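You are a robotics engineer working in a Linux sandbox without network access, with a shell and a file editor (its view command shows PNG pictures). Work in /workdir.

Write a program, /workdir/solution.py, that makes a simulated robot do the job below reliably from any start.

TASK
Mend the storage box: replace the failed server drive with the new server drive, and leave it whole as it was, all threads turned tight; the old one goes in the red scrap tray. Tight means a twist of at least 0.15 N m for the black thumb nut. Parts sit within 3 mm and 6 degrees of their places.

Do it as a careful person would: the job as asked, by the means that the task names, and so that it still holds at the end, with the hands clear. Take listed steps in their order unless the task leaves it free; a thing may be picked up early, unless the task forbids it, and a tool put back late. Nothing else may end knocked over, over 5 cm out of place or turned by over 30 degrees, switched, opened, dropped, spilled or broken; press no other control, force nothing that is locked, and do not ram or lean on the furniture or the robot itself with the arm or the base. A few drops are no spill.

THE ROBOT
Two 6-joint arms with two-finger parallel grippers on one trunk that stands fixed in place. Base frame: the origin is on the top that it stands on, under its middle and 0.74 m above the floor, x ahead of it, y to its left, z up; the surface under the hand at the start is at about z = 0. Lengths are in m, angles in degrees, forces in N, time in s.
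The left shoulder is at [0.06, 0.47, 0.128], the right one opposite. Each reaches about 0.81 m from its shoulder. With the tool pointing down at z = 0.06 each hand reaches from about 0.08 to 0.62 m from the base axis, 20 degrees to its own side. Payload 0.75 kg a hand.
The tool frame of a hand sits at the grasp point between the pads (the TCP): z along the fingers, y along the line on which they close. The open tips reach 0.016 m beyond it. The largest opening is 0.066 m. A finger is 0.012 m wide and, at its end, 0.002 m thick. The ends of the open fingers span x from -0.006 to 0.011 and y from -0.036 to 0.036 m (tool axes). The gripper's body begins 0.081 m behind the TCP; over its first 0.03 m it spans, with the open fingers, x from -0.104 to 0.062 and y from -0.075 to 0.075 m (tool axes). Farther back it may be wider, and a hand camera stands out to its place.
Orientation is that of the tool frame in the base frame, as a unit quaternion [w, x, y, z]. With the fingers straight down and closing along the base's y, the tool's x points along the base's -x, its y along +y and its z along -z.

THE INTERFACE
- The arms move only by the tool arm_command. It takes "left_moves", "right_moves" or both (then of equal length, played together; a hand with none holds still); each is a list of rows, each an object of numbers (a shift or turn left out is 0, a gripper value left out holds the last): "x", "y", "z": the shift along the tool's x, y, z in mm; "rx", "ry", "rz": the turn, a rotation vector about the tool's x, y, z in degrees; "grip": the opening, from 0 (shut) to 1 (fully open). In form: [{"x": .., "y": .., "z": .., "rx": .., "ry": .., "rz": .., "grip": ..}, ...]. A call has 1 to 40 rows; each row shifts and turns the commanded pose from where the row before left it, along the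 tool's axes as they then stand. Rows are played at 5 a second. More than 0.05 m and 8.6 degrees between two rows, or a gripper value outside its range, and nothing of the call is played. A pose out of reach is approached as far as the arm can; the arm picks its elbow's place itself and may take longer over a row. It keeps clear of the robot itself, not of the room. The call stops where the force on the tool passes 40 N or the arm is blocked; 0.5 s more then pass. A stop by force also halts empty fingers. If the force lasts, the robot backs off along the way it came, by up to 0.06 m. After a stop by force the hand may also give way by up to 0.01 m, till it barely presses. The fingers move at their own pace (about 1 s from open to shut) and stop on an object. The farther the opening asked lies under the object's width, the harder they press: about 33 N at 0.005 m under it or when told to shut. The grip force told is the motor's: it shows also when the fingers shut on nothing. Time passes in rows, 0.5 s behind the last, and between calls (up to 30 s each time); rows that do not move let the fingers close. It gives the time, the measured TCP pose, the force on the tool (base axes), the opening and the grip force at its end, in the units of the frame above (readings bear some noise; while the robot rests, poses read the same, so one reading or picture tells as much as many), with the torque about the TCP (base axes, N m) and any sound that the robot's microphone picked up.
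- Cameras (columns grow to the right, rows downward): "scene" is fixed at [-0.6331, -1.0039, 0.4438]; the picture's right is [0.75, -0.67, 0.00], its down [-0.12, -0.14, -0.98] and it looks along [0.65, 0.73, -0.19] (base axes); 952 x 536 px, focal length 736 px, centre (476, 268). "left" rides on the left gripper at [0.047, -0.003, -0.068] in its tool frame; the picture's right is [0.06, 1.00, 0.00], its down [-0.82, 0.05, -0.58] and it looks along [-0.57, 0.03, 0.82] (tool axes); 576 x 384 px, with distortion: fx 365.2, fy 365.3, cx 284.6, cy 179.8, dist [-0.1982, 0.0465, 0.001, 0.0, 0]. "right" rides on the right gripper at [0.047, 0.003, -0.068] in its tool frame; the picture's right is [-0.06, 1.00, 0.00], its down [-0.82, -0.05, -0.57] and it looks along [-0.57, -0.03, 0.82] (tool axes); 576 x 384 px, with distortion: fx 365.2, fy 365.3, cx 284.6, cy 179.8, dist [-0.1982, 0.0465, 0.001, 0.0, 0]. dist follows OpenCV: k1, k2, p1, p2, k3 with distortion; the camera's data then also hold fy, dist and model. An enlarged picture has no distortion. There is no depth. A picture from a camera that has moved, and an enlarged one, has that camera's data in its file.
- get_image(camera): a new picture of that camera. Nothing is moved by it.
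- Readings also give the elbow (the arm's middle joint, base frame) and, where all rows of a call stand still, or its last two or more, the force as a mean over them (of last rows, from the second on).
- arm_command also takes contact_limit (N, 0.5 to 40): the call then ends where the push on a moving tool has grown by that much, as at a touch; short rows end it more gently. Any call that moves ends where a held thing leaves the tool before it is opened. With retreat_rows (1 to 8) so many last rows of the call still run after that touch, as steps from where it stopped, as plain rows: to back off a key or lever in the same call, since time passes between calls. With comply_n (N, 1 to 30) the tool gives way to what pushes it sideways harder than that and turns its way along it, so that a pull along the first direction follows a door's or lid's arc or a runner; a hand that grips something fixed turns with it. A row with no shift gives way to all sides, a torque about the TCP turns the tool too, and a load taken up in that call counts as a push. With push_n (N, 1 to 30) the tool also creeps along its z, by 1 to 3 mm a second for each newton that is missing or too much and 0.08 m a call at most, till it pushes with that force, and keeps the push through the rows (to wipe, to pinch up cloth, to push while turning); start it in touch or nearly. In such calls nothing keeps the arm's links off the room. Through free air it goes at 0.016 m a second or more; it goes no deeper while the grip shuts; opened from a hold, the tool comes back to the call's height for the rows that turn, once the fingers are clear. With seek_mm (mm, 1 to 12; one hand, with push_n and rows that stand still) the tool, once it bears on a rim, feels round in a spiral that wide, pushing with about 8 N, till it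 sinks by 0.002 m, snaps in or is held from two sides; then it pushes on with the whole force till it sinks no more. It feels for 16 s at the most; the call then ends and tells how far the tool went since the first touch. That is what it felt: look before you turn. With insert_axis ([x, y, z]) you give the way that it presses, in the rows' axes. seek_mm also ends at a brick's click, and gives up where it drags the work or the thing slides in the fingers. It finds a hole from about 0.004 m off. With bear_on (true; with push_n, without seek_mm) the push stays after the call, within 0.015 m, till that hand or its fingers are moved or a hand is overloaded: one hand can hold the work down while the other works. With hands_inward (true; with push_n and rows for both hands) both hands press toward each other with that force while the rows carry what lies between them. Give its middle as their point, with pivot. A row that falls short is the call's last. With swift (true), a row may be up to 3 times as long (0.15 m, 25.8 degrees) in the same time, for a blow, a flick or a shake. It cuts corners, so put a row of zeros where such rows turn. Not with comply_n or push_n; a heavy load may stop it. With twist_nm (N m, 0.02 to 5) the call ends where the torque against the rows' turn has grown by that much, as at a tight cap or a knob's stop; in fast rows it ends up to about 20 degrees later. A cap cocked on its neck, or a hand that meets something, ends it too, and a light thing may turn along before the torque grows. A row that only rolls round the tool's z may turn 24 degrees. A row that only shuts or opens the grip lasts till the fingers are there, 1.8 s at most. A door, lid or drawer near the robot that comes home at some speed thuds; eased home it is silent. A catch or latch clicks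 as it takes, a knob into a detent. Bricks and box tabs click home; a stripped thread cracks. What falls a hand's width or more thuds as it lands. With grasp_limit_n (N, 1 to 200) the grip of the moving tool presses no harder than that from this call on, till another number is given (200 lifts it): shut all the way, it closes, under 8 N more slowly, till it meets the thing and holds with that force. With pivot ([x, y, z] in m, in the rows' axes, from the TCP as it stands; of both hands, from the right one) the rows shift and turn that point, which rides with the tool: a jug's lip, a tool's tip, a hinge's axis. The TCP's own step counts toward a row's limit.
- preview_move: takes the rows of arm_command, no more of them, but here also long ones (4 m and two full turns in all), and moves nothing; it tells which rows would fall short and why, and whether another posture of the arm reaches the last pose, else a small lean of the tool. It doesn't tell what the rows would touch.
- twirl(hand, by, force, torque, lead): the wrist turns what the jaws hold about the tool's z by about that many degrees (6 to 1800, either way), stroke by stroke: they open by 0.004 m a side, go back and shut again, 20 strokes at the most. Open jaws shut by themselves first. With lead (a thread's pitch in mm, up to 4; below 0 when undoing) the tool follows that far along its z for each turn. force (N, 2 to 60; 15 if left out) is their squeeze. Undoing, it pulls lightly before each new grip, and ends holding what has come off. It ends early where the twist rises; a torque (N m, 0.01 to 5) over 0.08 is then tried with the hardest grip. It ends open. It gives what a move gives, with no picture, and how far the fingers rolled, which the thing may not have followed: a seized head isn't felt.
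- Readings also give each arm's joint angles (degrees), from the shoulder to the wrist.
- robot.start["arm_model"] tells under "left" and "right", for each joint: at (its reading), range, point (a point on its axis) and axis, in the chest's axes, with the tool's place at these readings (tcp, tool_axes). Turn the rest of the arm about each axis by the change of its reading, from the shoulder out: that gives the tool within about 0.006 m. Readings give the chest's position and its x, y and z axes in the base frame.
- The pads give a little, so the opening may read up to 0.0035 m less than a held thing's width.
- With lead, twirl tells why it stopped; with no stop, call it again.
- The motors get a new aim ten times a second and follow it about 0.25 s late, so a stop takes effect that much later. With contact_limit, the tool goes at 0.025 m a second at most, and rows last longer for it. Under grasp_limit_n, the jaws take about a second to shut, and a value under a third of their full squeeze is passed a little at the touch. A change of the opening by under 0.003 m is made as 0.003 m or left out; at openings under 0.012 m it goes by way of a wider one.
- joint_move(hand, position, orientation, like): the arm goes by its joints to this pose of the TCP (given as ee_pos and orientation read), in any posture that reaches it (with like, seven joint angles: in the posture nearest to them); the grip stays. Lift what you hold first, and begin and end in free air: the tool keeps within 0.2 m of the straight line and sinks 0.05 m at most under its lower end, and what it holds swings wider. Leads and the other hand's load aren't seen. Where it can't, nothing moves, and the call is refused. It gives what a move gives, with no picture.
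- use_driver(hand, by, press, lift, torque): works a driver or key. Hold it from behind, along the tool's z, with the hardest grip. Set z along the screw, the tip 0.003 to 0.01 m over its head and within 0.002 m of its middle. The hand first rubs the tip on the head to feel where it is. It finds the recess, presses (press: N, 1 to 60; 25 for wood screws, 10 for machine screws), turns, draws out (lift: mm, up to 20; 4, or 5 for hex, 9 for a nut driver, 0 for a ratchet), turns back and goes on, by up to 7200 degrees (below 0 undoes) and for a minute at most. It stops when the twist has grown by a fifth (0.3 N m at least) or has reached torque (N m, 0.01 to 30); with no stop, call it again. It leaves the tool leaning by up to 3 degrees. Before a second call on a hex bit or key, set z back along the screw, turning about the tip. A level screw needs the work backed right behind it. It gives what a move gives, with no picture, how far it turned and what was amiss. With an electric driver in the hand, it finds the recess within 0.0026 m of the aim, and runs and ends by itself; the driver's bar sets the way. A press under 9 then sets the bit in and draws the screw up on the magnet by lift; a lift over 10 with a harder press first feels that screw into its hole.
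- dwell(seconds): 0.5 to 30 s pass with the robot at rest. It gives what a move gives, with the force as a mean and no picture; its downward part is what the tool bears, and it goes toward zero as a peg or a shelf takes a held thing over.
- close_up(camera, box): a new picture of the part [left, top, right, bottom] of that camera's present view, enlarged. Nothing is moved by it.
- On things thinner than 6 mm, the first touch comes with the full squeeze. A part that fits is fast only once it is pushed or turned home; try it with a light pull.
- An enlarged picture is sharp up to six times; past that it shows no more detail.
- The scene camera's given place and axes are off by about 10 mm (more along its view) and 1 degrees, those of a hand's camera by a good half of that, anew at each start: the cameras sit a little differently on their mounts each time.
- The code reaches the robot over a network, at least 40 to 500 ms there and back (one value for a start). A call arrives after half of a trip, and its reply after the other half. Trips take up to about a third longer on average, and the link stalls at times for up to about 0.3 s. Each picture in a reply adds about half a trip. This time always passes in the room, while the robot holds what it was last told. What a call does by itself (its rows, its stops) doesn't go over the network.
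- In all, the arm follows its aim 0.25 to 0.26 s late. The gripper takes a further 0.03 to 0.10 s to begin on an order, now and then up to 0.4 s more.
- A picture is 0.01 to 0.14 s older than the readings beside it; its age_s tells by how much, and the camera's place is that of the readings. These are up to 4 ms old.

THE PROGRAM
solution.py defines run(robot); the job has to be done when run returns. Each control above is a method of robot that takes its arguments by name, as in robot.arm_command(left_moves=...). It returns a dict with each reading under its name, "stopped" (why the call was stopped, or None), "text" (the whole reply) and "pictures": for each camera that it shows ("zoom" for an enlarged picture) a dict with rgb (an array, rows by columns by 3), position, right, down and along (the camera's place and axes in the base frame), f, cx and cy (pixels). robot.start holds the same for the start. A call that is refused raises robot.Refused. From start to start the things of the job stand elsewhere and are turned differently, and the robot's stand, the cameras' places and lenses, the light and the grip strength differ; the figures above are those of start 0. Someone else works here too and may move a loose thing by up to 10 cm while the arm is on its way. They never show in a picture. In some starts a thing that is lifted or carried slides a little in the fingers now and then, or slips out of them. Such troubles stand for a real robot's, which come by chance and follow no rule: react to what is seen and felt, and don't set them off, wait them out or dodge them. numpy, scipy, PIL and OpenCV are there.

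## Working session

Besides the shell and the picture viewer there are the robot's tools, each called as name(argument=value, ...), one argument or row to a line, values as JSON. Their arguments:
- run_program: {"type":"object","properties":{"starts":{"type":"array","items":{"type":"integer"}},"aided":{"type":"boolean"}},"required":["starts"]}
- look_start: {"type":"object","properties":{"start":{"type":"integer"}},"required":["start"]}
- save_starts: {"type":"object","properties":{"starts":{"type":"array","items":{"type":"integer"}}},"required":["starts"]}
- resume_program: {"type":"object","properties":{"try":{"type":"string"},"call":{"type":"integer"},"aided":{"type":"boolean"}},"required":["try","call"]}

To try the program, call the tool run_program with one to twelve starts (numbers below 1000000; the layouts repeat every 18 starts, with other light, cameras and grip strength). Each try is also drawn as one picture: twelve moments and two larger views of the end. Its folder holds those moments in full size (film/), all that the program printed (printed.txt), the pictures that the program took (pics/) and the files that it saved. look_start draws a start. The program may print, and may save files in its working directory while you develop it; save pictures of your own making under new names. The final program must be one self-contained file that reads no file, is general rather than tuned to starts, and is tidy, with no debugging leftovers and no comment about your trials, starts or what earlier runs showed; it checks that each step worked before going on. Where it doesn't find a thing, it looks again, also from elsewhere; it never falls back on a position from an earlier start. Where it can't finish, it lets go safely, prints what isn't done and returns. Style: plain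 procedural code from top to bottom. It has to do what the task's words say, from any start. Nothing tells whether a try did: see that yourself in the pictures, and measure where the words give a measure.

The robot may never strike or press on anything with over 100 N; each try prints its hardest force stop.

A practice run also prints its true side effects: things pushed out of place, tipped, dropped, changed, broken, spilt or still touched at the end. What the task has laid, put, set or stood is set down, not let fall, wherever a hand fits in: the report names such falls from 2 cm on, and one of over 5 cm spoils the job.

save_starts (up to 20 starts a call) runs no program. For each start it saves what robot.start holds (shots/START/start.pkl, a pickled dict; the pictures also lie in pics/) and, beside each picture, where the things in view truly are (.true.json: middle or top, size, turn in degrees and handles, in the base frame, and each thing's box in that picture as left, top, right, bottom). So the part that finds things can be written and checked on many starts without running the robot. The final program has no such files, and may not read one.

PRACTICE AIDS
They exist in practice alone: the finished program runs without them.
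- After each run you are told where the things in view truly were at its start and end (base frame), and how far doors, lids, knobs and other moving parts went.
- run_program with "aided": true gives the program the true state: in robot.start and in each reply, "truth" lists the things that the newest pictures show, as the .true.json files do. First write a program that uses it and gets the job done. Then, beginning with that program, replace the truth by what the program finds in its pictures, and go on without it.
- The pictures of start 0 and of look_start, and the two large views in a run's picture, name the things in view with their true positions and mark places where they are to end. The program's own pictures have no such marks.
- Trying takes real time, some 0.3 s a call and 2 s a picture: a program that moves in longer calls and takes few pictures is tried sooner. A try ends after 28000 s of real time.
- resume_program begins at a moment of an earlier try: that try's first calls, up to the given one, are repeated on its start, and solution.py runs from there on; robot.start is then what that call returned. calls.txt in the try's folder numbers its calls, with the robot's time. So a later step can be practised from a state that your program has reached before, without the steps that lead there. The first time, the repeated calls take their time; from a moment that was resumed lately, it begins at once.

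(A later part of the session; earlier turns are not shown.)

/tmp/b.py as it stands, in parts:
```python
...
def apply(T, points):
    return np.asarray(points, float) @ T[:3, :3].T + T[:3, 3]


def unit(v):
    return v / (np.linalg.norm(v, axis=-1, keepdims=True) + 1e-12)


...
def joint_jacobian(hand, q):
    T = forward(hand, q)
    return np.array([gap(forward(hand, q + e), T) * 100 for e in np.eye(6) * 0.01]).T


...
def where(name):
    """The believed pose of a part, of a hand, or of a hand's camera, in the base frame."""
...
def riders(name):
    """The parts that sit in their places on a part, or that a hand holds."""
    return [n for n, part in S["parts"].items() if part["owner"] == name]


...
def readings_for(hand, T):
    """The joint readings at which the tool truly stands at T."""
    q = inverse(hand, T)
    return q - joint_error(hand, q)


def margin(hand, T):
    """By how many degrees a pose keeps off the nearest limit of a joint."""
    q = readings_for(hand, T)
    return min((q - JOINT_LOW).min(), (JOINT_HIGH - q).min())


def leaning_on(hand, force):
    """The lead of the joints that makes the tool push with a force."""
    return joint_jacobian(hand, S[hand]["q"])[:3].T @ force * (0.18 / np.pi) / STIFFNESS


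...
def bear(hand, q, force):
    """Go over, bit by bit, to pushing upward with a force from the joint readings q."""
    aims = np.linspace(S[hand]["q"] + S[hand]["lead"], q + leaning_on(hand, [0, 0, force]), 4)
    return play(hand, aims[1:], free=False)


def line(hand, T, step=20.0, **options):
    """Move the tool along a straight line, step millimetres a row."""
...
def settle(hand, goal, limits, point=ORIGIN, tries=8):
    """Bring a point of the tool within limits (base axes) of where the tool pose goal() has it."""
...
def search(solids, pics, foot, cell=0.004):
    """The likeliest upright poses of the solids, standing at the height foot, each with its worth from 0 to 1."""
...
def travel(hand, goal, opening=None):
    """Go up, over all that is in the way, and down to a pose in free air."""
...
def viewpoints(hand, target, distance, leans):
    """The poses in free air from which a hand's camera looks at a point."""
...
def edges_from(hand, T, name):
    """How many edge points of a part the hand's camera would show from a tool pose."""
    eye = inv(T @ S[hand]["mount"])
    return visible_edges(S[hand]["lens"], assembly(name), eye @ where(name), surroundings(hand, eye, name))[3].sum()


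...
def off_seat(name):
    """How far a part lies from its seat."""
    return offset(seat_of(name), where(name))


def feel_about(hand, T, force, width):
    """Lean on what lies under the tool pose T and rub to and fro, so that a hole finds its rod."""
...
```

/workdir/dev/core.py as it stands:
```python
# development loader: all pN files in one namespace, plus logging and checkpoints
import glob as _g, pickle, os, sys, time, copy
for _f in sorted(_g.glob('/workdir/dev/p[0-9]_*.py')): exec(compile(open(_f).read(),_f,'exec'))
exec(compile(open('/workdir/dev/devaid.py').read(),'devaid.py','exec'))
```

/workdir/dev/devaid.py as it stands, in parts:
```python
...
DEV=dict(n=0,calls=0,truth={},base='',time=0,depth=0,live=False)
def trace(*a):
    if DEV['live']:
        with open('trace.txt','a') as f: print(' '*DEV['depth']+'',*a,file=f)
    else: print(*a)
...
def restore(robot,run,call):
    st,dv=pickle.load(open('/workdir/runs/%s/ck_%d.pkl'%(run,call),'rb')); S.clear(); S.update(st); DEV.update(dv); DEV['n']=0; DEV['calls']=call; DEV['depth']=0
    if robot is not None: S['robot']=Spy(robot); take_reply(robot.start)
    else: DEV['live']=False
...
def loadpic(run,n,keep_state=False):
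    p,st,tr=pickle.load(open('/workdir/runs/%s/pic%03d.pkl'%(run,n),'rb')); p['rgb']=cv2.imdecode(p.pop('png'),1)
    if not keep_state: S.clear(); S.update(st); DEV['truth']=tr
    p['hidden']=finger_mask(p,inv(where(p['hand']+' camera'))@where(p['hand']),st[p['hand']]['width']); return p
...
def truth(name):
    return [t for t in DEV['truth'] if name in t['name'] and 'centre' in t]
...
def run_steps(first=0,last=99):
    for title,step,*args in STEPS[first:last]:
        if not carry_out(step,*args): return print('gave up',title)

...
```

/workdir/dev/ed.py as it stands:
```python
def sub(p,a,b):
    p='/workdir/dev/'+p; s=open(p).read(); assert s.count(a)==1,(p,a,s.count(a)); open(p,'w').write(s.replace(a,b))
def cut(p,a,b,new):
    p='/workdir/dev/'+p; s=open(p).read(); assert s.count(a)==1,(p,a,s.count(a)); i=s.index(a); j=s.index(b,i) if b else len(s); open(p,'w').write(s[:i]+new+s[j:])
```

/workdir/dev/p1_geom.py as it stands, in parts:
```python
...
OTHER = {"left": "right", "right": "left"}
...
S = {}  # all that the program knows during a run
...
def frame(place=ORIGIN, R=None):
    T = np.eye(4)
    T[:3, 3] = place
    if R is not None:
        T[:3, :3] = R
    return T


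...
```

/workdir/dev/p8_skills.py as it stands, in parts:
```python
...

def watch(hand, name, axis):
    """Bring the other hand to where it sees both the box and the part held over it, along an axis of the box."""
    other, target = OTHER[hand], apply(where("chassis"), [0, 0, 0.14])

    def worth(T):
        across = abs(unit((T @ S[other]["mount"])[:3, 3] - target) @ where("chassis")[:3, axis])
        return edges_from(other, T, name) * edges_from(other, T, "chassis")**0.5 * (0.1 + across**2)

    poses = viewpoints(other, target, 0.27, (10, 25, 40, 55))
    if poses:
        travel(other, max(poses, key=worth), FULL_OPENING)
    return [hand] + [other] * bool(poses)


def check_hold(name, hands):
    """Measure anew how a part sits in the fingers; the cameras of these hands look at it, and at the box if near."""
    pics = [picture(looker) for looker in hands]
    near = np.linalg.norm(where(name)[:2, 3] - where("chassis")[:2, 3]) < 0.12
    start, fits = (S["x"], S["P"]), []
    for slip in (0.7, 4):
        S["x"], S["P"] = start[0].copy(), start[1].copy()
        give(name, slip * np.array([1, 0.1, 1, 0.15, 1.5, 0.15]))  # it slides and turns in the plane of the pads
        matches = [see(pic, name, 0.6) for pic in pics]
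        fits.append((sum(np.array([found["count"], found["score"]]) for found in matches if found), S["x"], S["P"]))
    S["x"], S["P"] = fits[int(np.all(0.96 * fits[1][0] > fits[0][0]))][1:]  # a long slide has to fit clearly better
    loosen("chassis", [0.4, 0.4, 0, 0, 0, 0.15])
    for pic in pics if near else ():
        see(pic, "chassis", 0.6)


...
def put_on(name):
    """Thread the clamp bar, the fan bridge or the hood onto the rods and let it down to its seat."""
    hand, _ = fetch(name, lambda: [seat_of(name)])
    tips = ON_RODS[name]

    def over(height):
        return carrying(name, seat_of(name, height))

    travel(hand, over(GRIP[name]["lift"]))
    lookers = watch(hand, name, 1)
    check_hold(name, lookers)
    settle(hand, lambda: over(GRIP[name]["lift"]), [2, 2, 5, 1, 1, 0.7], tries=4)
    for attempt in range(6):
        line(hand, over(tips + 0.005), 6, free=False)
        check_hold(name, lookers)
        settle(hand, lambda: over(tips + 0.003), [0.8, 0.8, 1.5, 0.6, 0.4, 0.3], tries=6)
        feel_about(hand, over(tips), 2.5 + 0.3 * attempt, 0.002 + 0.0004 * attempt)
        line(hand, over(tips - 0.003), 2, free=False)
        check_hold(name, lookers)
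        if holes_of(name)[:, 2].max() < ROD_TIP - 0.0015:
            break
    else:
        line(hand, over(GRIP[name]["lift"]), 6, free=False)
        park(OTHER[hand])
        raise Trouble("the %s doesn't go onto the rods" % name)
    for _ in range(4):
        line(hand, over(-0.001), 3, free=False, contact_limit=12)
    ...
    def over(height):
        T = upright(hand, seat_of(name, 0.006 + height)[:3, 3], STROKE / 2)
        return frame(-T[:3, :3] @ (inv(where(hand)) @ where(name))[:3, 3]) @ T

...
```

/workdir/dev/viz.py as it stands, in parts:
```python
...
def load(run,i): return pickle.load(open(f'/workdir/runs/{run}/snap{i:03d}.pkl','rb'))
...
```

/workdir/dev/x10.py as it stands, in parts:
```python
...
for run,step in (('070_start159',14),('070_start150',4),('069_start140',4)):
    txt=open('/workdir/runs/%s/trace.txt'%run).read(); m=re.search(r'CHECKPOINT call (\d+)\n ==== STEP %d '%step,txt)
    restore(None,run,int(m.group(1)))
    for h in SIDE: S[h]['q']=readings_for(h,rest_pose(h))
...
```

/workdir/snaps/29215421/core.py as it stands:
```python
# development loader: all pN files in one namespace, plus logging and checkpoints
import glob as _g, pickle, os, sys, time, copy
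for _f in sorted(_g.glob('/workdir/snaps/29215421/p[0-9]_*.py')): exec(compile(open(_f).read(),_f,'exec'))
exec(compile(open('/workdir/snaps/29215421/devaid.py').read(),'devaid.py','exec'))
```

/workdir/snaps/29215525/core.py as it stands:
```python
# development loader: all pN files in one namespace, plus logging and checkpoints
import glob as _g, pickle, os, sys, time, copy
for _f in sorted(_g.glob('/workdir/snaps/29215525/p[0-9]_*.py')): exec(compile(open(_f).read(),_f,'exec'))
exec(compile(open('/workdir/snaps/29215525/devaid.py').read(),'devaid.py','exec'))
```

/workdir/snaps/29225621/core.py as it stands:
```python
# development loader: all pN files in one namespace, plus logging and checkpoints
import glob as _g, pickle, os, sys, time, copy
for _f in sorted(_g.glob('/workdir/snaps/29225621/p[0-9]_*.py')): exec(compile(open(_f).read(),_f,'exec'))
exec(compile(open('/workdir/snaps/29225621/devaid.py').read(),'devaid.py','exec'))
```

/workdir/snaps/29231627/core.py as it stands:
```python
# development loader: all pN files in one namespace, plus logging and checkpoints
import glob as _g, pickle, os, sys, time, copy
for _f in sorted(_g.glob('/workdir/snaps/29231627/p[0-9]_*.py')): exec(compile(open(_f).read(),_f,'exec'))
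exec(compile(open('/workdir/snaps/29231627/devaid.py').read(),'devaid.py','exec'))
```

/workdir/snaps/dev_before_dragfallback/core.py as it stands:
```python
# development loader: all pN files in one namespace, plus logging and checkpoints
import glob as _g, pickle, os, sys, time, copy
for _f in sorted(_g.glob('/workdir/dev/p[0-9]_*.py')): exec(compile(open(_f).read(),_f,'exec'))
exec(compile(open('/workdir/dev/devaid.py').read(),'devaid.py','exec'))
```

```bash
cd /workdir/dev; export OMP_NUM_THREADS=1 OPENBLAS_NUM_THREADS=1; cat > t_thread2.py <<'E'
# true minus believed offset of the hood over the box at its first attempt, and the watcher's side
import sys,glob,re,pickle
from core import *
rows=[]
for d in sorted(sum([glob.glob('/workdir/runs/%s*'%p) for p in sys.argv[1:]],[])):
    run=d.split('/')[-1]; txt=open(d+'/trace.txt').read()
    segs=[s for s in txt.split(' ==== STEP ') if s.startswith('13 ') and '> watch' in s]
    if not segs: continue
    s=segs[0].split('> let_go')[0].split('> watch')[1]; tries=len(re.findall(r'= settle[^\n]*\n(?: \[[^\n]*\n)* = feel_about',s))
    ns=sorted(set(int(n) for n in re.findall(r'pic (\d+) [lr] hood',s)))[2:6]; errs=[]
    try:
        for n in ns:
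            p,st,tr=pickle.load(open(d+'/pic%03d.pkl'%n,'rb')); S.clear(); S.update(st); DEV['truth']=tr
            c,h=truth('chassis'),truth('hood')
            if c and h and n in ns[1::2]:
                R=where('chassis')[:3,:3]
                errs.append((R.T@(np.array(h[0]['centre'])-c[0]['centre'])*1000-(inv(where('chassis'))@where('hood')@np.r_[0,0,.056,1])[:3]*1000)[:2])
                view=unit(R.T@(where(p['hand']+' camera')[:3,3]-apply(where('chassis'),[0,0,.1])))
    except Exception as e: continue
    if errs: rows.append((np.linalg.norm(np.mean(errs,0)),run,tries,np.mean(errs,0),view,re.findall(r'[lr] chassis ([\d.]+) n(\d+)',s)[:3]))
for r in sorted(rows,key=lambda r:-r[0]):
    if r[2]>1 or r[0]>1.2: print('%.1f'%r[0],*r[1:])
print(len(rows),'median',np.median([r[0] for r in rows]),'sliver',np.mean([int(r[5][-1][1])<60 for r in rows if r[5]]))
for lo,hi in ((0,60),(60,9999)):
    sel=[r for r in rows if r[5] and lo<=int(r[5][-1][1])<hi]; print(lo,len(sel),'err %.2f'%np.mean([r[0] for r in sel]),'retries',sum(r[2]>1 for r in sel))
E
python3 t_thread2.py 060 061 069 070 072 054
```

```text
5.9 070_start150 1 [ 5.9 -0.4] [ 0.8 -0.4  0.5] [('0.62', '226'), ('0.69', '20'), ('0.88', '45')]
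4.5 054_start94 1 [-4.5 -0.3] [ 0.  -0.9  0.5] [('0.71', '365'), ('0.88', '13'), ('0.80', '13')]
4.2 061_start130 1 [-4.2 -0. ] [ 0.  -0.9  0.5] [('0.66', '282'), ('0.99', '19'), ('0.63', '11')]
3.9 054_start95 1 [-3.8  0.8] [0.7 0.3 0.7] [('0.55', '58'), ('0.68', '33'), ('0.64', '36')]
2.8 061_start131 2 [-2.7  0.6] [0.5 0.5 0.7] [('0.44', '111'), ('0.37', '14'), ('0.55', '20')]
2.3 060_start115 1 [ 2.2 -0.6] [ 0.5 -0.7  0.5] [('0.58', '290'), ('0.90', '22'), ('0.91', '36')]
2.1 060_start120 1 [1.8 1.2] [ 0.7 -0.5  0.5] [('0.67', '260'), ('0.78', '24'), ('0.89', '42')]
1.7 072_start168 1 [-1.   1.4] [ 0.8 -0.4  0.5] [('0.49', '181'), ('0.84', '32'), ('0.81', '52')]
1.6 060_start113 1 [1.5 0.5] [0.5 0.5 0.7] [('0.40', '99'), ('0.61', '24'), ('0.71', '37')]
1.6 061_start132 1 [0.7 1.5] [ 0.8 -0.4  0.5] [('0.63', '218'), ('0.91', '19'), ('0.95', '31')]
1.6 069_start138 3 [0.  1.6] [ 0.7 -0.5  0.5] [('0.64', '238'), ('0.72', '24'), ('0.90', '38')]
1.6 069_start146 2 [ 1.5 -0.5] [ 0.4 -0.8  0.5] [('0.57', '282'), ('0.92', '13'), ('0.92', '12')]
1.5 054_start96 1 [-0.7  1.4] [ 0.8 -0.4  0.5] [('0.67', '289'), ('0.79', '26'), ('0.88', '38')]
1.5 054_start57 1 [-1.3 -0.8] [ 0.9 -0.   0.5] [('0.81', '188')]
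1.5 069_start148 2 [1.1 0.9] [-0.2 -0.8  0.5] [('0.79', '303'), ('0.95', '27'), ('0.99', '24')]
1.4 072_start156 6 [0.4 1.3] [ 0.7 -0.5  0.5] [('0.65', '256'), ('0.73', '27'), ('0.87', '32')]
1.4 072_start171 1 [-1.4  0.1] [-0.7  0.4  0.5] [('0.76', '211'), ('0.60', '20'), ('0.71', '31')]
1.3 072_start169 2 [1.2 0.5] [ 0.5 -0.7  0.5] [('0.58', '296'), ('0.80', '28'), ('0.84', '28')]
1.3 069_start145 1 [1.2 0.2] [ 0.5 -0.5  0.7] [('0.69', '218'), ('0.98', '37'), ('0.95', '60')]
1.3 061_start128 1 [-1.2  0.2] [-0.4  0.7  0.5] [('0.52', '193'), ('0.87', '29'), ('0.93', '40')]
1.2 070_start149 2 [ 1.2 -0.4] [0.5 0.5 0.7] [('0.39', '106'), ('0.55', '21'), ('0.58', '22')]
1.1 054_start92 2 [ 0.1 -1.1] [ 0.4 -0.8  0.5] [('0.65', '383'), ('0.95', '29'), ('0.94', '18')]
0.8 070_start153 2 [-0.8  0.1] [-0.6 -0.7  0.3] [('0.81', '344'), ('0.81', '18'), ('0.85', '17')]
68 median 0.8901584756868595 sliver 0.8676470588235294
0 59 err 1.21 retries 9
60 9 err 0.87 retries 0
```

```bash
cd /workdir/dev; export OMP_NUM_THREADS=1 OPENBLAS_NUM_THREADS=1; cat p3_see.py | sed -n 60,218p
```

```text
    def add_line(p, q):
        n = count((p + q) / 2, np.linalg.norm(q - p), 1)
        points.append(p + np.outer((np.arange(n) + 0.5) / n, q - p))
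        ways.append(np.tile(unit(q - p), (n, 1)))

    for kind, g, _ in solids:
        if kind == "box":
            for a, i, j in itertools.product(range(3), (0, 3), (0, 3)):
                p = g[:3].copy()
                p[a - 1], p[a - 2] = g[(a - 1) % 3 + i], g[(a - 2) % 3 + j]
                add_line(p, p + np.eye(3)[a] * (g[a + 3] - g[a]))
        for z in {"cylinder": g[3:], "disc": g[4:]}.get(kind, ()):
            t = np.linspace(0, 2 * np.pi, count(np.r_[g[:2], z], 8 * g[2], 10), endpoint=False)
            points.append(np.c_[g[0] + g[2] * np.cos(t), g[1] + g[2] * np.sin(t), 0 * t + z])
            ways.append(np.c_[-np.sin(t), np.cos(t), 0 * t])
        if kind == "cylinder":
            e = eye[:2] - g[:2]
            for s in (1, -1):
                t = np.arctan2(e[1], e[0]) + s * np.arccos(min(1, g[2] / np.linalg.norm(e)))
                flank = g[:2] + g[2] * np.array([np.cos(t), np.sin(t)])
                add_line(np.r_[flank, g[3]], np.r_[flank, g[4]])
    return np.vstack(points), np.vstack(ways)


def pixels(pic, T, points, ways):
    """The pixels of edge points, and the directions across the edges."""
    u = project(pic, apply(T, points))
    t = unit(project(pic, apply(T, points + 1e-4 * ways)) - u)
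    return u, np.c_[-t[:, 1], t[:, 0]]


def visible_edges(pic, solids, T, others):
    """The edge points that should show, with the sense of their contrast and their weight."""
    eye = inv(T)[:3, 3]
    points, ways = outline(solids, eye, pic["f"])
    seen = in_view(pic, apply(T, points))[1]
    points, ways = points[seen], ways[seen]
    Q = apply(T, points)
    across = np.c_[pixels(pic, T, points, ways)[1], 0 * Q[:, 0]] * Q[:, 2:] * 1.2 / pic["f"]
    rays = np.vstack([Q, Q - across, Q + across])
    reach, which, face = cast(solids, eye, rays @ T[:3, :3])
    tone = tones(solids)[which]
    for more, pose in others:
        reach2, which, face2 = cast(more, inv(pose)[:3, 3], rays @ pose[:3, :3])
        hit = reach2 < reach
        reach[hit], tone[hit], face[hit] = reach2[hit], tones(more)[which[hit]], face2[hit] + 10
    depth = (np.minimum(reach, 99).reshape(3, -1) - 1) * np.linalg.norm(Q, axis=1)
    contrast, face = np.diff(tone.reshape(3, -1)[1:], axis=0)[0], face.reshape(3, -1)
    keep = (depth[0] > -0.0003) & ((contrast != 0) | (face[1] != face[2]) | (np.abs(depth[1] - depth[2]) > 0.004))
    weight = np.where(contrast != 0, 1, 0.3) * np.linalg.norm(np.cross(ways, unit(points - eye)), axis=1)
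    return points[keep], ways[keep], (np.sign(contrast) * (np.abs(contrast) > 0.33))[keep], weight[keep]


def edge_strength(pic, u, normals, sense, reach):
    """The strength of an edge at each half pixel along the normals."""
    if "channels" not in pic:
        r, g, b = cv2.split(cv2.GaussianBlur(pic["rgb"].astype(np.float32), (0, 0), 0.7))
        pic["channels"] = np.dstack([0.299 * r + 0.587 * g + 0.114 * b, g - (r + b) / 2, 0.7 * (r - b)])
    steps = np.arange(-reach - 1, reach + 1.01, 0.5)
    profile = 0
    for along in (-1.5, 0, 1.5):
        start = u + along * np.c_[normals[:, 1], -normals[:, 0]]
        xy = (start[:, None] + steps[None, :, None] * normals[:, None]).astype(np.float32)
        profile = profile + cv2.remap(pic["channels"], xy, None, cv2.INTER_CUBIC, borderMode=cv2.BORDER_REPLICATE) / 3
    slope = profile[:, 2:] - profile[:, :-2]
    return steps[1:-1], np.linalg.norm(slope, axis=2) * (slope[..., 0] * sense[:, None] >= 0)


def edge_candidates(pic, u, normals, sense, reach):
    """The places and the worth of the four strongest edges along each normal."""
    steps, strength = edge_strength(pic, u, normals, sense, reach)
    a, b, c = strength[:, :-2], strength[:, 1:-1], strength[:, 2:]
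    peak = np.where((b > a) & (b >= c) & (b > 2.5), b, 0)
    place = steps[1:-1] + 0.25 * (a - c) / np.minimum(a - 2 * b + c, -1e-6)
    best = np.argsort(-peak, axis=1)[:, :4]
    peak, place = np.take_along_axis(peak, best, 1), np.take_along_axis(place, best, 1)
    return np.where(peak > 0, place, 0), peak**2 / (peak**2 + 64)


def edge_jacobian(pic, T, points, normals, centre):
    u = project(pic, apply(T, points))
    moved = [project(pic, apply(T @ nudge(e, centre), points)) for e in np.eye(6) * 1e-3]
    return u, ((np.array(moved) - u) * normals).sum(2).T * 1e3


def coarse_match(pic, edges, T, centre, doubt):
    """Of many poses that the doubt allows, the one whose edges best meet those of the picture."""
    points, ways, sense, weight = edges
    u, normals = pixels(pic, T, points, ways)
    J = edge_jacobian(pic, T, points, normals, centre)[1] @ np.linalg.cholesky(doubt)
    _, spread, axes = np.linalg.svd(J / np.sqrt(len(J)), full_matrices=False)
    reach = int(min(4 * np.linalg.norm(spread) + 4, 90))
    steps, strength = edge_strength(pic, u, normals, sense, reach)
    strength = (strength**2 / (strength**2 + 150)).astype(np.float32)
    rng, rows = np.random.default_rng(0), np.arange(len(u))
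    best, scatter = np.zeros((1, 6)), np.full(6, 1.3)
    for blur in np.geomspace(max(spread[0] / 4, 1.5), 1.2, 4):
        smooth = cv2.GaussianBlur(strength, (int(blur * 6) * 2 + 1, 1), blur * 2) * weight[:, None]
        parents = best[rng.integers(len(best), size=2500)]
        tries = np.vstack([best, parents + rng.normal(size=(2500, 6)) * scatter @ axes])
        column = np.clip(np.round((tries @ J.T - steps[0]) * 2).astype(int), 0, len(steps) - 1)
        worth = smooth[rows, column].sum(1) * (1 - 0.004 * (tries**2).sum(1))
        best, scatter = tries[np.argsort(-worth)[:25]], np.minimum(0.8, 1.2 * blur / (spread + 1e-6))
    return T @ nudge(np.linalg.cholesky(doubt) @ best[0], centre)


def match(pic, edges_at, expected, centre, doubt):
    """Fit a model's edges to a picture, starting from its expected pose in camera axes."""
    T, prior = expected, np.linalg.inv(doubt)
    edges = edges_at(T)
    if len(edges[0]) < 12:
        return None
    T = coarse_match(pic, edges, T, centre, doubt)
    for reach, width in ((8, 2.5), (4, 1.3), (3, 0.7)):
        points, ways, sense, weight = edges_at(T)
        if len(points) < 12:
            return None
        start, normals = pixels(pic, T, points, ways)
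        places, worth = edge_candidates(pic, start, normals, sense, reach)
        for _ in range(5):
            u, J = edge_jacobian(pic, T, points, normals, centre)
            miss = places - ((u - start) * normals).sum(1)[:, None]
            chance = worth * np.exp(-0.5 * (miss / width)**2)
            share = chance / (chance.sum(1, keepdims=True) + 0.15) * weight[:, None] / (6 * width**2)
            info, pull = (J.T * share.sum(1)) @ J, J.T @ (share * miss).sum(1)
            step = np.linalg.solve(info + prior, pull - prior @ offset(expected, T, centre))
            last, T = T, T @ nudge(step, centre)
    good = chance.max(1) > 0.15
    telling = weight[:, None] * J[:, :2]**2  # how much each point tells of the place along the model's x and y
    spare = 2 * telling.max(0) + 1e-9
    return {"pose": last, "info": info, "pull": pull, "score": good @ weight / weight.sum(), "count": good @ weight,
            "pixels": u, "good": good,  # dev
            "each way": ((good @ telling + spare) / (telling.sum(0) + spare)).min()}


def finger_edges(pic, T, width):
    points, ways, sense = [], [], []
    for s in (1, -1):
        corners = FINGER * [1, s, 1] + [0, s * width / 2, 0]
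        for p, q, shares in zip(corners, corners[1:], ((0.3, 0.95, 30), (0.2, 0.8, 8), (0.05, 0.95, 40))):
            points.append(p + np.outer(np.linspace(*shares), q - p))
            ways.append(np.tile(unit(q - p), (shares[2], 1)))
            sense.append(np.full(shares[2], s))
    points, ways, sense = np.vstack(points), np.vstack(ways), np.concatenate(sense)
    seen = in_view({k: v for k, v in pic.items() if k != "hidden"}, apply(T, points))[1]
    return points[seen], ways[seen], sense[seen], np.ones(seen.sum())


def finger_mask(pic, T, width):
    mask = np.zeros(pic["rgb"].shape[:2], np.uint8)
    corners = np.vstack([FINGER, KNUCKLE, FINGER[:1]])
    rim = np.vstack([np.linspace(p, q, 12) for p, q in zip(corners, corners[1:])])
    for s in (1, -1):
        Q = apply(T, rim * [1, s, 1] + [0, s * width / 2, 0])
        Q[:, 2] = np.maximum(Q[:, 2], np.hypot(Q[:, 0], Q[:, 1]) / 1.5)
        cv2.fillPoly(mask, [np.round(project(pic, Q)).astype(np.int32)], 1)
    grow = 2 * int(pic["f"] / 73) + 1
    return cv2.dilate(mask, np.ones((grow, grow), np.uint8))
```

```bash
cd /workdir/dev; cat p4_filter.py | sed -n 60,159p
```

```text
    if name in SIDE:
        return {name + " offset", name + " slack", name + " sag"}
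    return {name} | blocks_of(name.split()[0] if name.endswith(" camera") else S["parts"][name]["owner"])


def relative(base, name, centre=ORIGIN):
    """The pose of name in base's axes, and its derivative by the filter's state."""
    T = inv(where(base)) @ where(name)
    J = np.zeros((6, len(S["x"])))
    for block in blocks_of(base) ^ blocks_of(name):
        for k in S["block"][block]:
            S["x"][k] += 1e-3
            J[:, k] = offset(T, inv(where(base)) @ where(name), centre) * 1e3
            S["x"][k] -= 1e-3
    return T, J


def absorb(base, name, centre, pose, info, pull=np.zeros(6)):
    """Take in a measurement of name in base's axes: a pose, its information and the fit's remaining pull."""
    before, P = S["x"].copy(), S["P"]
    for _ in range(3):
        T, J = relative(base, name, centre)
        gain = P @ J.T @ np.linalg.inv(np.eye(6) + info @ J @ P @ J.T)
        S["x"] = before + gain @ (pull + info @ (offset(T, pose, centre) + J @ (S["x"] - before)))
    P = P - gain @ info @ J @ P
    S["P"] = (P + P.T) / 2


def hand_to(name, owner, spread):
    """Give a part another owner, where it stands."""
    T, J = relative(owner, name)
    k = S["block"][name]
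    change = np.eye(len(S["x"]))
    change[k] = J
    S["P"], S["x"][k] = change @ S["P"] @ change.T, 0
    S["parts"][name] = {"pose": T, "owner": owner}
    loosen(name, spread)


def mask_picture(pic):
    """Mark what the fingers hide and what glare has wiped out."""
    hand = pic["hand"]
    glare = cv2.erode((pic["rgb"].min(2) > 248).astype(np.uint8), np.ones((5, 5)))
    pic["hidden"] = glare | finger_mask(pic, inv(where(hand + " camera")) @ where(hand), S[hand]["width"])


def picture(hand, window=None):
    if window is None:
        pic = dict(S["robot"].get_image(camera=hand)["pictures"][hand])
    else:
        pic = dict(S["robot"].close_up(camera=hand, box=[int(b) for b in window])["pictures"]["zoom"])
    pic.update(hand=hand, q=S[hand]["q"], eye=inv(where(hand + " camera")))
    mask_picture(pic)
    return pic


def measure(pic, name, edges_at, centre, least, each_way=0.0):
    """Match a model and, if enough of its edges show, also along each of its two axes, let the filter learn from it."""
    camera = pic["hand"] + " camera"
    T, J = relative(camera, name, centre)
    found = match(pic, edges_at, T, centre, 1.5 * J @ S["P"] @ J.T + np.diag(FIT_FLOOR**2 * 4))
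    if found is None or found["score"] < least or found["each way"] < each_way:
        return None
    depth = np.r_[DEPTH_FLOOR * 1000 * (centre - inv(T)[:3, 3]), 0, 0, 0]
    soften = np.linalg.inv(np.eye(6) + found["info"] @ (np.diag(FIT_FLOOR**2) + np.outer(depth, depth)))
    absorb(camera, name, centre, found["pose"], soften @ found["info"], soften @ found["pull"])
    return found


def see_fingers(pic):
    hand = pic["hand"]
    found = measure(pic, hand, lambda T: finger_edges(pic, T, S[hand]["width"]), ORIGIN, 0.6)
    mask_picture(pic)
    return found


def riders(name):
    """The parts that sit in their places on a part, or that a hand holds."""
    return [n for n, part in S["parts"].items() if part["owner"] == name]


def assembly(name):
    return MODEL[name] + [solid for n in riders(name) for solid in shifted(MODEL[n], inv(where(name)) @ where(n))]


def surroundings(hand, eye, name):
    """All that may hide a part from a hand's camera, or lie behind it."""
    others = [(MODEL[n], eye @ where(n)) for n, part in S["parts"].items() if name not in (n, part["owner"])]
    return others + [(gripper(S[OTHER[hand]]["width"]), eye @ where(OTHER[hand]))]


def see(pic, name, least=0.65):
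    """Match a part, with all that sits in place on it, to a picture."""
    eye = inv(where(pic["hand"] + " camera"))
    solids, others = assembly(name), surroundings(pic["hand"], eye, name)
    points = visible_edges(pic, solids, eye @ where(name), others)[0]
    if len(points) < 12:
        return None
    each_way = min(0.35, least - 0.2) if S["parts"][name]["owner"] is None and name != "chassis" else 0
    return measure(pic, name, lambda T: visible_edges(pic, solids, T, others), points.mean(0), least, each_way)
```

```bash
cd /workdir/dev; export OMP_NUM_THREADS=1 OPENBLAS_NUM_THREADS=1; cat > x12.py <<'E'
import sys,glob,re,pickle,time
from core import *
import core
core.trace=lambda *a:0
for d in sorted(sum([glob.glob('/workdir/runs/%s*'%p) for p in sys.argv[1:]],[])):
    run=d.split('/')[-1]; txt=open(d+'/trace.txt').read()
    m=re.search(r'CHECKPOINT call (\d+)\n ==== STEP 13 ',txt)
    segs=[s for s in txt.split(' ==== STEP ') if s.startswith('13 ') and '> watch' in s]
    if not segs or not m: continue
    s=segs[0].split('> watch')[1]; ns=sorted(set(int(n) for n in re.findall(r'pic (\d+) [lr] hood',s)))
    restore(None,run,int(m.group(1))); lens={h:S[h]['lens'] for h in SIDE}; heights=S['heights']
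    p,st,tr=pickle.load(open(d+'/pic%03d.pkl'%ns[3],'rb')); S.update(st)
    for h in SIDE: S[h]['lens']=lens[h]
    hand=S['parts']['hood']['owner']; other=OTHER[hand]; R=where('chassis')[:3,:3]
    def desc(T): return 'h%d c%d %s'%(edges_from(other,T,'hood'),edges_from(other,T,'chassis'),R.T@unit((T@S[other]['mount'])[:3,3]-apply(where('chassis'),[0,0,.1])))
    out=['was '+desc(where(other))]
    for height in (0.1,0.08):
        target=apply(where('chassis'),[0,0,height]); poses=viewpoints(other,target,0.27,(10,25,40,55))
        sides=[unit((T@S[other]['mount'])[:3,3]-target) for T in poses]
        w=np.array([edges_from(other,T,'hood')*edges_from(other,T,'chassis')**0.5*(0.1+(sd@R[:,1])**2) for T,sd in zip(poses,sides)]); used=[]
        for k in range(3 if height==0.1 else 1):
            if not poses: break
            new=np.array([min([0.5]+[np.linalg.norm(sd-u) for u in used]) for sd in sides]); i=np.argmax(w*new); used.append(sides[i]); out.append(desc(poses[i]))
        out.append('(%d)'%len(poses))
    print(run[-3:],' | '.join(out),flush=True)
E
timeout 500 python3 x12.py 072 069_start138 069_start146 070_start149 070_start150
```

```text
138 was h215 c35 [ 0.7 -0.5  0.5] | h236 c56 [ 0.7 -0.5  0.4] | h199 c56 [ 0.6 -0.4  0.6] | h167 c57 [ 1.  -0.2  0.2] | (9) | h242 c69 [ 0.8 -0.5  0.4] | (5)
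146 was h186 c16 [ 0.4 -0.8  0.5] | h261 c38 [ 0.4 -0.8  0.4] | h262 c58 [ 0.7 -0.6  0.4] | h255 c61 [ 0.3 -0.7  0.6] | (12) | h264 c49 [ 0.4 -0.8  0.4] | (6)
149 was h202 c41 [0.5 0.5 0.7] | h228 c51 [ 0.9 -0.3  0.4] | h213 c45 [0.7 0.3 0.6] | h193 c46 [ 0.7 -0.3  0.6] | (6) | h245 c61 [ 0.9 -0.3  0.4] | (4)
150 was h217 c28 [ 0.8 -0.4  0.5] | h232 c54 [ 0.8 -0.4  0.4] | h199 c50 [ 0.7 -0.4  0.6] | h204 c21 [ 0.9 -0.1  0.4] | (4) | h241 c67 [ 0.8 -0.4  0.4] | (2)
156 was h225 c34 [ 0.7 -0.5  0.5] | h210 c67 [ 0.4 -0.6  0.6] | h243 c55 [ 0.7 -0.5  0.4] | h206 c55 [ 0.6 -0.4  0.6] | (9) | h213 c77 [ 0.5 -0.7  0.6] | (7)
161 was h202 c24 [0.7 0.4 0.5] | h254 c40 [0.8 0.4 0.4] | h192 c48 [0.7 0.4 0.6] | h247 c14 [ 0.8 -0.2  0.6] | (5) | h293 c56 [0.8 0.4 0.4] | (5)
162 was h200 c25 [ 0.8 -0.4  0.5] | h232 c48 [ 0.8 -0.4  0.4] | h164 c61 [ 0.9 -0.4  0.2] | h191 c48 [ 0.7 -0.3  0.6] | (6) | h252 c59 [ 0.8 -0.4  0.4] | (2)
163 was h204 c44 [ 0.5 -0.5  0.7] | h216 c60 [ 0.6 -0.5  0.6] | h228 c48 [ 0.8 -0.3  0.4] | h206 c54 [0.7 0.2 0.6] | (10) | h212 c69 [ 0.6 -0.5  0.6] | (8)
164 was h219 c32 [-0.4  0.7  0.5] | h271 c42 [-0.1  0.9  0.4] | h255 c57 [-0.4  0.8  0.4] | h147 c70 [-0.7  0.6  0.2] | (11) | h269 c63 [-0.1  0.9  0.4] | (9)
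165 was h169 c0 [0.9 0.  0.5] | h202 c44 [0.7 0.3 0.6] | h165 c36 [1.  0.  0.2] | h208 c16 [0.9 0.  0.4] | (3) | h215 c53 [0.8 0.3 0.6] | (2)
166 was h225 c5 [ 0.1 -0.8  0.5] | h276 c50 [ 0.1 -0.9  0.4] | h315 c61 [-0.5 -0.7  0.4] | h266 c58 [-0.3 -0.9  0.4] | (18) | h276 c92 [ 0.1 -0.9  0.4] | (13)
167 was h193 c43 [0.5 0.5 0.7] | h233 c51 [ 0.9 -0.3  0.4] | h199 c60 [0.7 0.3 0.6] | h199 c46 [ 0.7 -0.3  0.6] | (6) | h251 c61 [ 0.9 -0.3  0.4] | (3)
168 was h229 c34 [ 0.8 -0.4  0.5] | h251 c50 [ 0.8 -0.4  0.4] | h221 c50 [ 0.7 -0.4  0.6] | h219 c19 [ 0.9 -0.1  0.4] | (5) | h283 c55 [ 0.8 -0.4  0.4] | (3)
169 was h222 c35 [ 0.5 -0.7  0.5] | h241 c70 [ 0.5 -0.8  0.4] | h190 c58 [ 0.2 -0.7  0.6] | h161 c85 [ 0.8 -0.6  0.2] | (8) | h246 c83 [ 0.5 -0.8  0.4] | (6)
170 was h243 c16 [-0.2  0.8  0.5] | h279 c38 [-0.2  0.9  0.4] | h161 c73 [-0.6  0.8  0.2] | h265 c61 [-0.5  0.7  0.4] | (16) | h278 c60 [-0.2  0.9  0.4] | (13)
171 was h218 c31 [-0.7  0.5  0.5] | h239 c50 [-0.6 -0.7  0.4] | h231 c48 [-0.8  0.5  0.4] | h158 c57 [-0.9 -0.5  0.2] | (13) | h170 c66 [-0.5 -0.6  0.6] | (9)
```

```bash
cd /workdir/dev; export OMP_NUM_THREADS=1; cat > x13.py <<'E'
import sys
from core import *
np.set_printoptions(precision=2,suppress=True,linewidth=220)
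run=sys.argv[1]; h=sys.argv[2]
for n in map(int,sys.argv[3:]):
    p=loadpic(run,n); a=S[h]; J=joint_jacobian(h,a['q'])
    print(n,'z %.1f'%off_seat('hood')[2],'q',a['q'],'lead',a['lead'],'=mm',(J@a['lead'])[:3],'band',a['band'],'margin %.1f'%margin(h,where(h)))
print(J[:3]); print(leaning_on(h,[0,0,-3]),(J@leaning_on(h,[0,0,-3]))[:3],STIFFNESS,JOINT_LOW,JOINT_HIGH)
E
python3 x13.py 072_start156 left 170 172 174 176 178 180 182 184 186 188 190 206 208 210 212
```

```text
170 z 102.0 q [79.82 26.71 45.   -7.1  90.64  9.92] lead [-0.01 -0.03 -0.01  0.02 -0.   -0.  ] =mm [0.01 0.08 0.36] band [0.19 0.41 0.43 0.07 0.18 0.32] margin 18.0
172 z 12.9 q [78.68 21.27 71.25 -5.59 67.83 11.25] lead [ 0.14  0.1  -0.13 -0.17 -0.08 -0.1 ] =mm [-0.56 -0.98  0.08] band [0.21 0.41 0.43 0.07 0.18 0.32] margin 21.3
174 z 7.6 q [78.75 21.13 72.64 -5.55 66.12 11.21] lead [ 0.04  0.22  0.1  -0.17 -0.    0.03] =mm [ 0.17  0.17 -2.6 ] band [0.21 0.41 0.43 0.07 0.18 0.29] margin 21.3
176 z 14.0 q [78.7  21.07 71.39 -5.71 68.01 11.18] lead [ 0.04  0.17 -0.03  0.09 -0.24 -0.03] =mm [-0.49 -1.2  -1.12] band [0.21 0.41 0.43 0.07 0.18 0.29] margin 21.3
178 z 8.7 q [78.71 20.92 72.82 -5.55 65.93 11.24] lead [ 0.01  0.37 -0.05 -0.09  0.36 -0.03] =mm [ 0.1   0.68 -3.53] band [0.21 0.41 0.43 0.09 0.18 0.29] margin 21.3
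180 z 13.9 q [78.7  20.65 72.25 -5.61 66.63 11.21] lead [ 0.01  0.05  0.04 -0.08  0.28 -0.02] =mm [-0.04  1.   -1.08] band [0.21 0.41 0.43 0.09 0.18 0.29] margin 21.3
182 z 9.7 q [78.73 20.26 73.76 -5.78 65.24 11.32] lead [-0.03  0.49 -0.02 -0.03  0.12  0.05] =mm [ 0.36 -0.05 -4.58] band [0.21 0.41 0.43 0.09 0.18 0.29] margin 21.3
184 z 14.0 q [78.81 19.92 73.66 -5.98 65.08 11.71] lead [-0.04  0.09 -0.06  0.01  0.48 -0.17] =mm [ 0.13  1.29 -1.04] band [0.21 0.41 0.43 0.09 0.18 0.29] margin 21.2
186 z 12.6 q [78.83 19.33 74.92 -6.09 64.03 11.9 ] lead [-0.07  0.66  0.28  0.01 -0.14 -0.15] =mm [ 0.56  0.03 -7.76] band [0.21 0.41 0.43 0.1  0.24 0.29] margin 21.2
188 z 12.5 q [78.8  19.33 74.81 -6.13 64.71 11.92] lead [ 0.03  0.19 -0.33 -0.08 -0.1  -0.08] =mm [ 0.32 -1.69  0.49] band [0.21 0.41 0.43 0.1  0.24 0.29] margin 21.2
190 z 10.0 q [78.8  19.14 75.74 -6.39 63.23 12.13] lead [-0.    0.53  0.03  0.11 -0.05 -0.12] =mm [-0.21 -0.62 -5.04] band [0.21 0.6  0.43 0.11 0.2  0.29] margin 21.2
206 z 13.3 q [78.7  20.66 72.38 -6.   66.95 12.02] lead [ 0.04  0.24 -0.37  0.18  0.24 -0.42] =mm [-0.7  -0.95 -0.17] band [0.23 0.44 0.51 0.18 0.2  0.26] margin 21.3
208 z 9.7 q [78.81 20.43 73.6  -5.88 65.22 11.73] lead [-0.09  0.44  0.    0.07  0.33 -0.02] =mm [ 0.55  0.83 -4.5 ] band [0.23 0.53 0.51 0.19 0.2  0.28] margin 21.2
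210 z 13.9 q [78.76 20.22 73.23 -5.9  65.53 11.8 ] lead [-0.04 -0.09  0.23  0.02  0.22 -0.03] =mm [ 0.04  1.65 -0.9 ] band [0.23 0.53 0.51 0.19 0.2  0.28] margin 21.2
212 z 10.3 q [78.73 19.69 74.86 -6.02 63.94 12.01] lead [-0.05  0.54 -0.02  0.03  0.26 -0.03] =mm [ 0.31  0.36 -5.17] band [0.23 0.53 0.51 0.13 0.2  0.24] margin 21.3
[[-9.01  0.18 -0.71 -3.06 -0.48  0.  ]
 [-2.13 -0.92  3.57 -0.58  3.21  0.  ]
 [ 0.   -9.25 -6.5  -0.33 -1.27  0.  ]]
[0.   0.36 0.31 0.06 0.11 0.  ] [-0.4   1.11 -5.53] [0.75 4.4  3.6  0.9  1.9  0.31] [-100  -95   27 -150   12 -171] [100  66 165 150 122 171]
```

```bash
cd /workdir/dev; cat > t_thread3.py <<'E'
import sys,glob,re,numpy as np
np.set_printoptions(precision=1,suppress=True,linewidth=200)
num=lambda s:[float(x) for x in re.findall(r'-?\d+\.?\d*',s)]
for step,name in ((11,'bar'),(12,'bridge'),(13,'hood')):
    ok,bad=[],[]
    for d in sorted(sum([glob.glob('/workdir/runs/%s*'%p) for p in sys.argv[1:]],[])):
        txt=open(d+'/trace.txt').read()
        segs=[s for s in txt.split(' ==== STEP ') if s.startswith('%d '%step) and '> watch' in s]
        if not segs: continue
        s=segs[0].split('> let_go')[0].split('> watch')[1]
        A=re.findall(r'= settle[^\n]*\n = feel_about[^\n]*None \[([^\]]*)\] F\[([^\]]*)\][^\n]*\n = line[^\n]*None \[([^\]]*)\](?:.*?)off seat \[([^\]]*)\]',s,re.S)
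        for k,(f,F,l,o) in enumerate(A[:2]):
            (ok if k==len(A)-1 else bad).append((num(f)[2],num(l)[2],num(o)[2],num(o)[4],num(F)[2],d[-3:]))
    a=np.array([o[:5] for o in ok]); print(name,len(ok),'ok: feel z, line z, off z, |tilt|, Fz  pct 5/50/95'); a[:,3]=abs(a[:,3]); print(np.percentile(a,[5,50,95],axis=0).T.tolist().__repr__()[:0],*np.percentile(a,[5,50,95],axis=0).T)
    for b in bad: print('   bad',b)
E
python3 t_thread3.py 054 060 061 069 070 072
```

```text
bar 70 ok: feel z, line z, off z, |tilt|, Fz  pct 5/50/95
 [-5.6 -3.2 -0.9] [-3.2 -0.9  1. ] [32.6 35.3 36.9] [0.  0.2 0.5] [-4.6 -1.8  1.1]
   bad (-0.9, 1.8, 37.9, -0.1, -0.6, 't96')
   bad (-0.3, 2.6, 38.6, 0.1, -0.1, '113')
   bad (2.6, 2.7, 38.9, -0.3, -3.0, '131')
bridge 67 ok: feel z, line z, off z, |tilt|, Fz  pct 5/50/95
 [-5.5 -3.4 -1.6] [-3.2 -0.6  0.5] [20.5 23.2 24.7] [0.  0.2 0.5] [-4.3 -2.2  1. ]
   bad (-3.3, 2.0, 25.9, 0.3, -2.6, '146')
   bad (0.5, 1.5, 25.6, 0.1, -1.0, '157')
   bad (3.0, 4.2, 28.0, 0.2, -2.2, '156')
   bad (1.3, 2.4, 26.3, 0.0, -2.7, '156')
hood 66 ok: feel z, line z, off z, |tilt|, Fz  pct 5/50/95
 [-6.3 -3.6 -1.4] [-2.5 -0.4  1. ] [2.3 4.7 5.9] [0.  0.1 0.8] [-6.5 -3.7 -1.2]
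   bad (-1.5, 1.0, 6.1, -0.6, -2.5, 't92')
   bad (-0.8, 1.2, 6.3, -0.2, -4.6, '131')
   bad (-2.5, 0.5, 5.7, 2.8, -7.7, '138')
   bad (-2.5, -0.0, 5.4, 2.9, -2.1, '138')
   bad (-2.7, 1.1, 6.4, 0.1, -6.9, '146')
   bad (-4.2, 1.6, 6.4, 0.4, -6.1, '148')
   bad (-1.9, 2.1, 7.3, -0.3, -0.3, '149')
   bad (-4.0, 1.1, 6.5, 0.3, -2.4, '153')
   bad (-1.5, 2.6, 7.7, -0.5, -4.3, '156')
   bad (1.5, 3.6, 8.8, -0.2, -2.5, '156')
   bad (-1.9, 0.4, 5.2, -2.8, -5.4, '169')
```

```bash
cd /workdir/dev; cat > x9.py <<'E'
from ed import *
cut('p8_skills.py','def watch(hand, name, axis):','def check_hold','''def watch(hand, name, axis, earlier=()):
    """Bring the other hand to where it sees both the box and the part held over it, along an axis of the box.

    Given the places from which its camera has watched, it takes another, and a lower aim for the part that is now low.
    """
    other, target = OTHER[hand], apply(where("chassis"), [0, 0, 0.1 if earlier else 0.14])

    def worth(T):
        side = unit((T @ S[other]["mount"])[:3, 3] - target)
        new = min([0.5] + [np.linalg.norm(side - unit(place - target)) for place in earlier])
        across = abs(side @ where("chassis")[:3, axis])
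        return edges_from(other, T, name) * edges_from(other, T, "chassis")**0.5 * (0.1 + across**2) * new

    poses = viewpoints(other, target, 0.27, (10, 25, 40, 55))
    if poses:
        travel(other, max(poses, key=worth), FULL_OPENING)
    return [hand] + [other] * bool(poses or earlier)


''')
sub('p8_skills.py','''    lookers = watch(hand, name, 1)
    check_hold(name, lookers)
''','''    lookers, earlier = watch(hand, name, 1), []
    check_hold(name, lookers)
''')
sub('p8_skills.py','''        line(hand, over(tips + 0.005), 6, free=False)
        check_hold(name, lookers)
''','''        line(hand, over(tips + 0.005), 6, free=False)
        lookers = watch(hand, name, 1, earlier) if earlier else lookers
        earlier.append(where(OTHER[hand] + " camera")[:3, 3])
        check_hold(name, lookers)
''')
sub('p8_skills.py','''0.002 + 0.0004 * attempt)
        line(hand, over(tips - 0.003), 2, free=False)
''','''0.002 + 0.0006 * attempt)
        bear(hand, readings_for(hand, over(tips - 0.003)), -2.5)
''')
E
python3 x9.py; sed -n '/^def put_on/,/^def looks_seated/p' p8_skills.py; sed -n '/^def forward/,/^def /p' p1_geom.py | head -5; cat >> devaid.py <<'E'

def exp_thread(robot,run,call,first,last,miss=0):
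    """the steps from a checkpoint; with miss, so many first attempts at each part are aimed 8 mm aside"""
    restore(robot,run,call); S.setdefault('missed',{}); real=globals()['feel_about']; left={}
    def feel(hand,T,force,width):
        name=riders(hand)[0]; left.setdefault(name,miss)
        if left[name] and name in ON_RODS: left[name]-=1; raise_by=frame([0,0,0.012]); DEV['fail']=True; return
        return real(hand,T,force,width)
    real_bear=globals()['bear']
    def bear2(*a):
        if DEV.pop('fail',False): return None
        return real_bear(*a)
    globals()['feel_about'],globals()['bear']=feel,bear2
    run_steps(first,last)
E
./snap.sh "exp_thread(robot,'072_start156',581,13,14)"; ls ../runs/072_start156/ck_*
```

```text
def put_on(name):
    """Thread the clamp bar, the fan bridge or the hood onto the rods and let it down to its seat."""
    hand, _ = fetch(name, lambda: [seat_of(name)])
    tips = ON_RODS[name]

    def over(height):
        return carrying(name, seat_of(name, height))

    travel(hand, over(GRIP[name]["lift"]))
    lookers, earlier = watch(hand, name, 1), []
    check_hold(name, lookers)
    settle(hand, lambda: over(GRIP[name]["lift"]), [2, 2, 5, 1, 1, 0.7], tries=4)
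    for attempt in range(6):
        line(hand, over(tips + 0.005), 6, free=False)
        lookers = watch(hand, name, 1, earlier) if earlier else lookers
        earlier.append(where(OTHER[hand] + " camera")[:3, 3])
        check_hold(name, lookers)
        settle(hand, lambda: over(tips + 0.003), [0.8, 0.8, 1.5, 0.6, 0.4, 0.3], tries=6)
        feel_about(hand, over(tips), 2.5 + 0.3 * attempt, 0.002 + 0.0006 * attempt)
        bear(hand, readings_for(hand, over(tips - 0.003)), -2.5)
        check_hold(name, lookers)
        if holes_of(name)[:, 2].max() < ROD_TIP - 0.0015:
            break
    else:
        line(hand, over(GRIP[name]["lift"]), 6, free=False)
        park(OTHER[hand])
        raise Trouble("the %s doesn't go onto the rods" % name)
    for _ in range(4):
        line(hand, over(-0.001), 3, free=False, contact_limit=12)
        if off_seat(name)[2] < 4:
            break
        feel_about(hand, over(off_seat(name)[2] / 1000), 1.5, 0.001)
    let_go(hand, name, "chassis")
    confirm_seat(name, lookers)


def looks_seated(name, pics):
def forward(hand, q):
    s = SIDE[hand]
    R = rot([0, 0, -s * q[0]])
    p = shoulder(hand) + R @ rot([0, q[1] + ELBOW_BEND, 0]) @ [0, 0, UPPER_ARM]
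    R = R @ rot([0, q[1] + q[2], 0])
/workdir/snaps/30001217
../runs/072_start156/ck_1017.pkl
../runs/072_start156/ck_1109.pkl
../runs/072_start156/ck_13.pkl
../runs/072_start156/ck_174.pkl
../runs/072_start156/ck_259.pkl
../runs/072_start156/ck_286.pkl
../runs/072_start156/ck_315.pkl
../runs/072_start156/ck_345.pkl
../runs/072_start156/ck_350.pkl
../runs/072_start156/ck_404.pkl
../runs/072_start156/ck_435.pkl
../runs/072_start156/ck_451.pkl
../runs/072_start156/ck_494.pkl
../runs/072_start156/ck_501.pkl
../runs/072_start156/ck_581.pkl
../runs/072_start156/ck_664.pkl
../runs/072_start156/ck_752.pkl
../runs/072_start156/ck_81.pkl
../runs/072_start156/ck_840.pkl
../runs/072_start156/ck_930.pkl
```

resume_program(
  try="072_start156",
  call=581,
  aided=true,
)

```text
start 156: the program ran to its end; ended at 1280 s after 37 calls; force stops 0; side effects: none; picture: runs/073_start156/film.png
truly, at the start (base frame, m): storage box chassis middle [0.183, -0.048, 0.079], turned -67.0 degrees; storage box hood middle [0.183, -0.048, 0.125], turned -67.0 degrees; new server drive middle [0.258, -0.245, 0.054], turned -90.0 degrees; black thumb nut middle [0.148, 0.035, 0.158], turned -67.0 degrees; black thumb nut middle [0.218, -0.131, 0.158], turned -67.0 degrees; scrap tray top [0.293, 0.245, 0.004], turned -90.0 degrees; red scrap tray middle [0.293, 0.245, 0.018], turned -90.0 degrees; leaflet middle [0.509, -0.315, 0.133], turned -98.0 degrees
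truly, at the end (base frame, m): storage box chassis middle [0.183, -0.048, 0.079], turned -67.0 degrees; storage box hood middle [0.183, -0.047, 0.125], turned -67.0 degrees; black thumb nut middle [0.511, 0.334, 0.008], turned 96.0 degrees; black thumb nut middle [0.302, -0.682, 0.008], turned -46.0 degrees; failed server drive middle [0.296, 0.244, 0.054], turned -90.0 degrees; scrap tray top [0.293, 0.245, 0.004], turned -90.0 degrees; red scrap tray middle [0.293, 0.245, 0.018], turned -90.0 degrees; leaflet middle [0.509, -0.315, 0.133], turned -98.0 degrees
```

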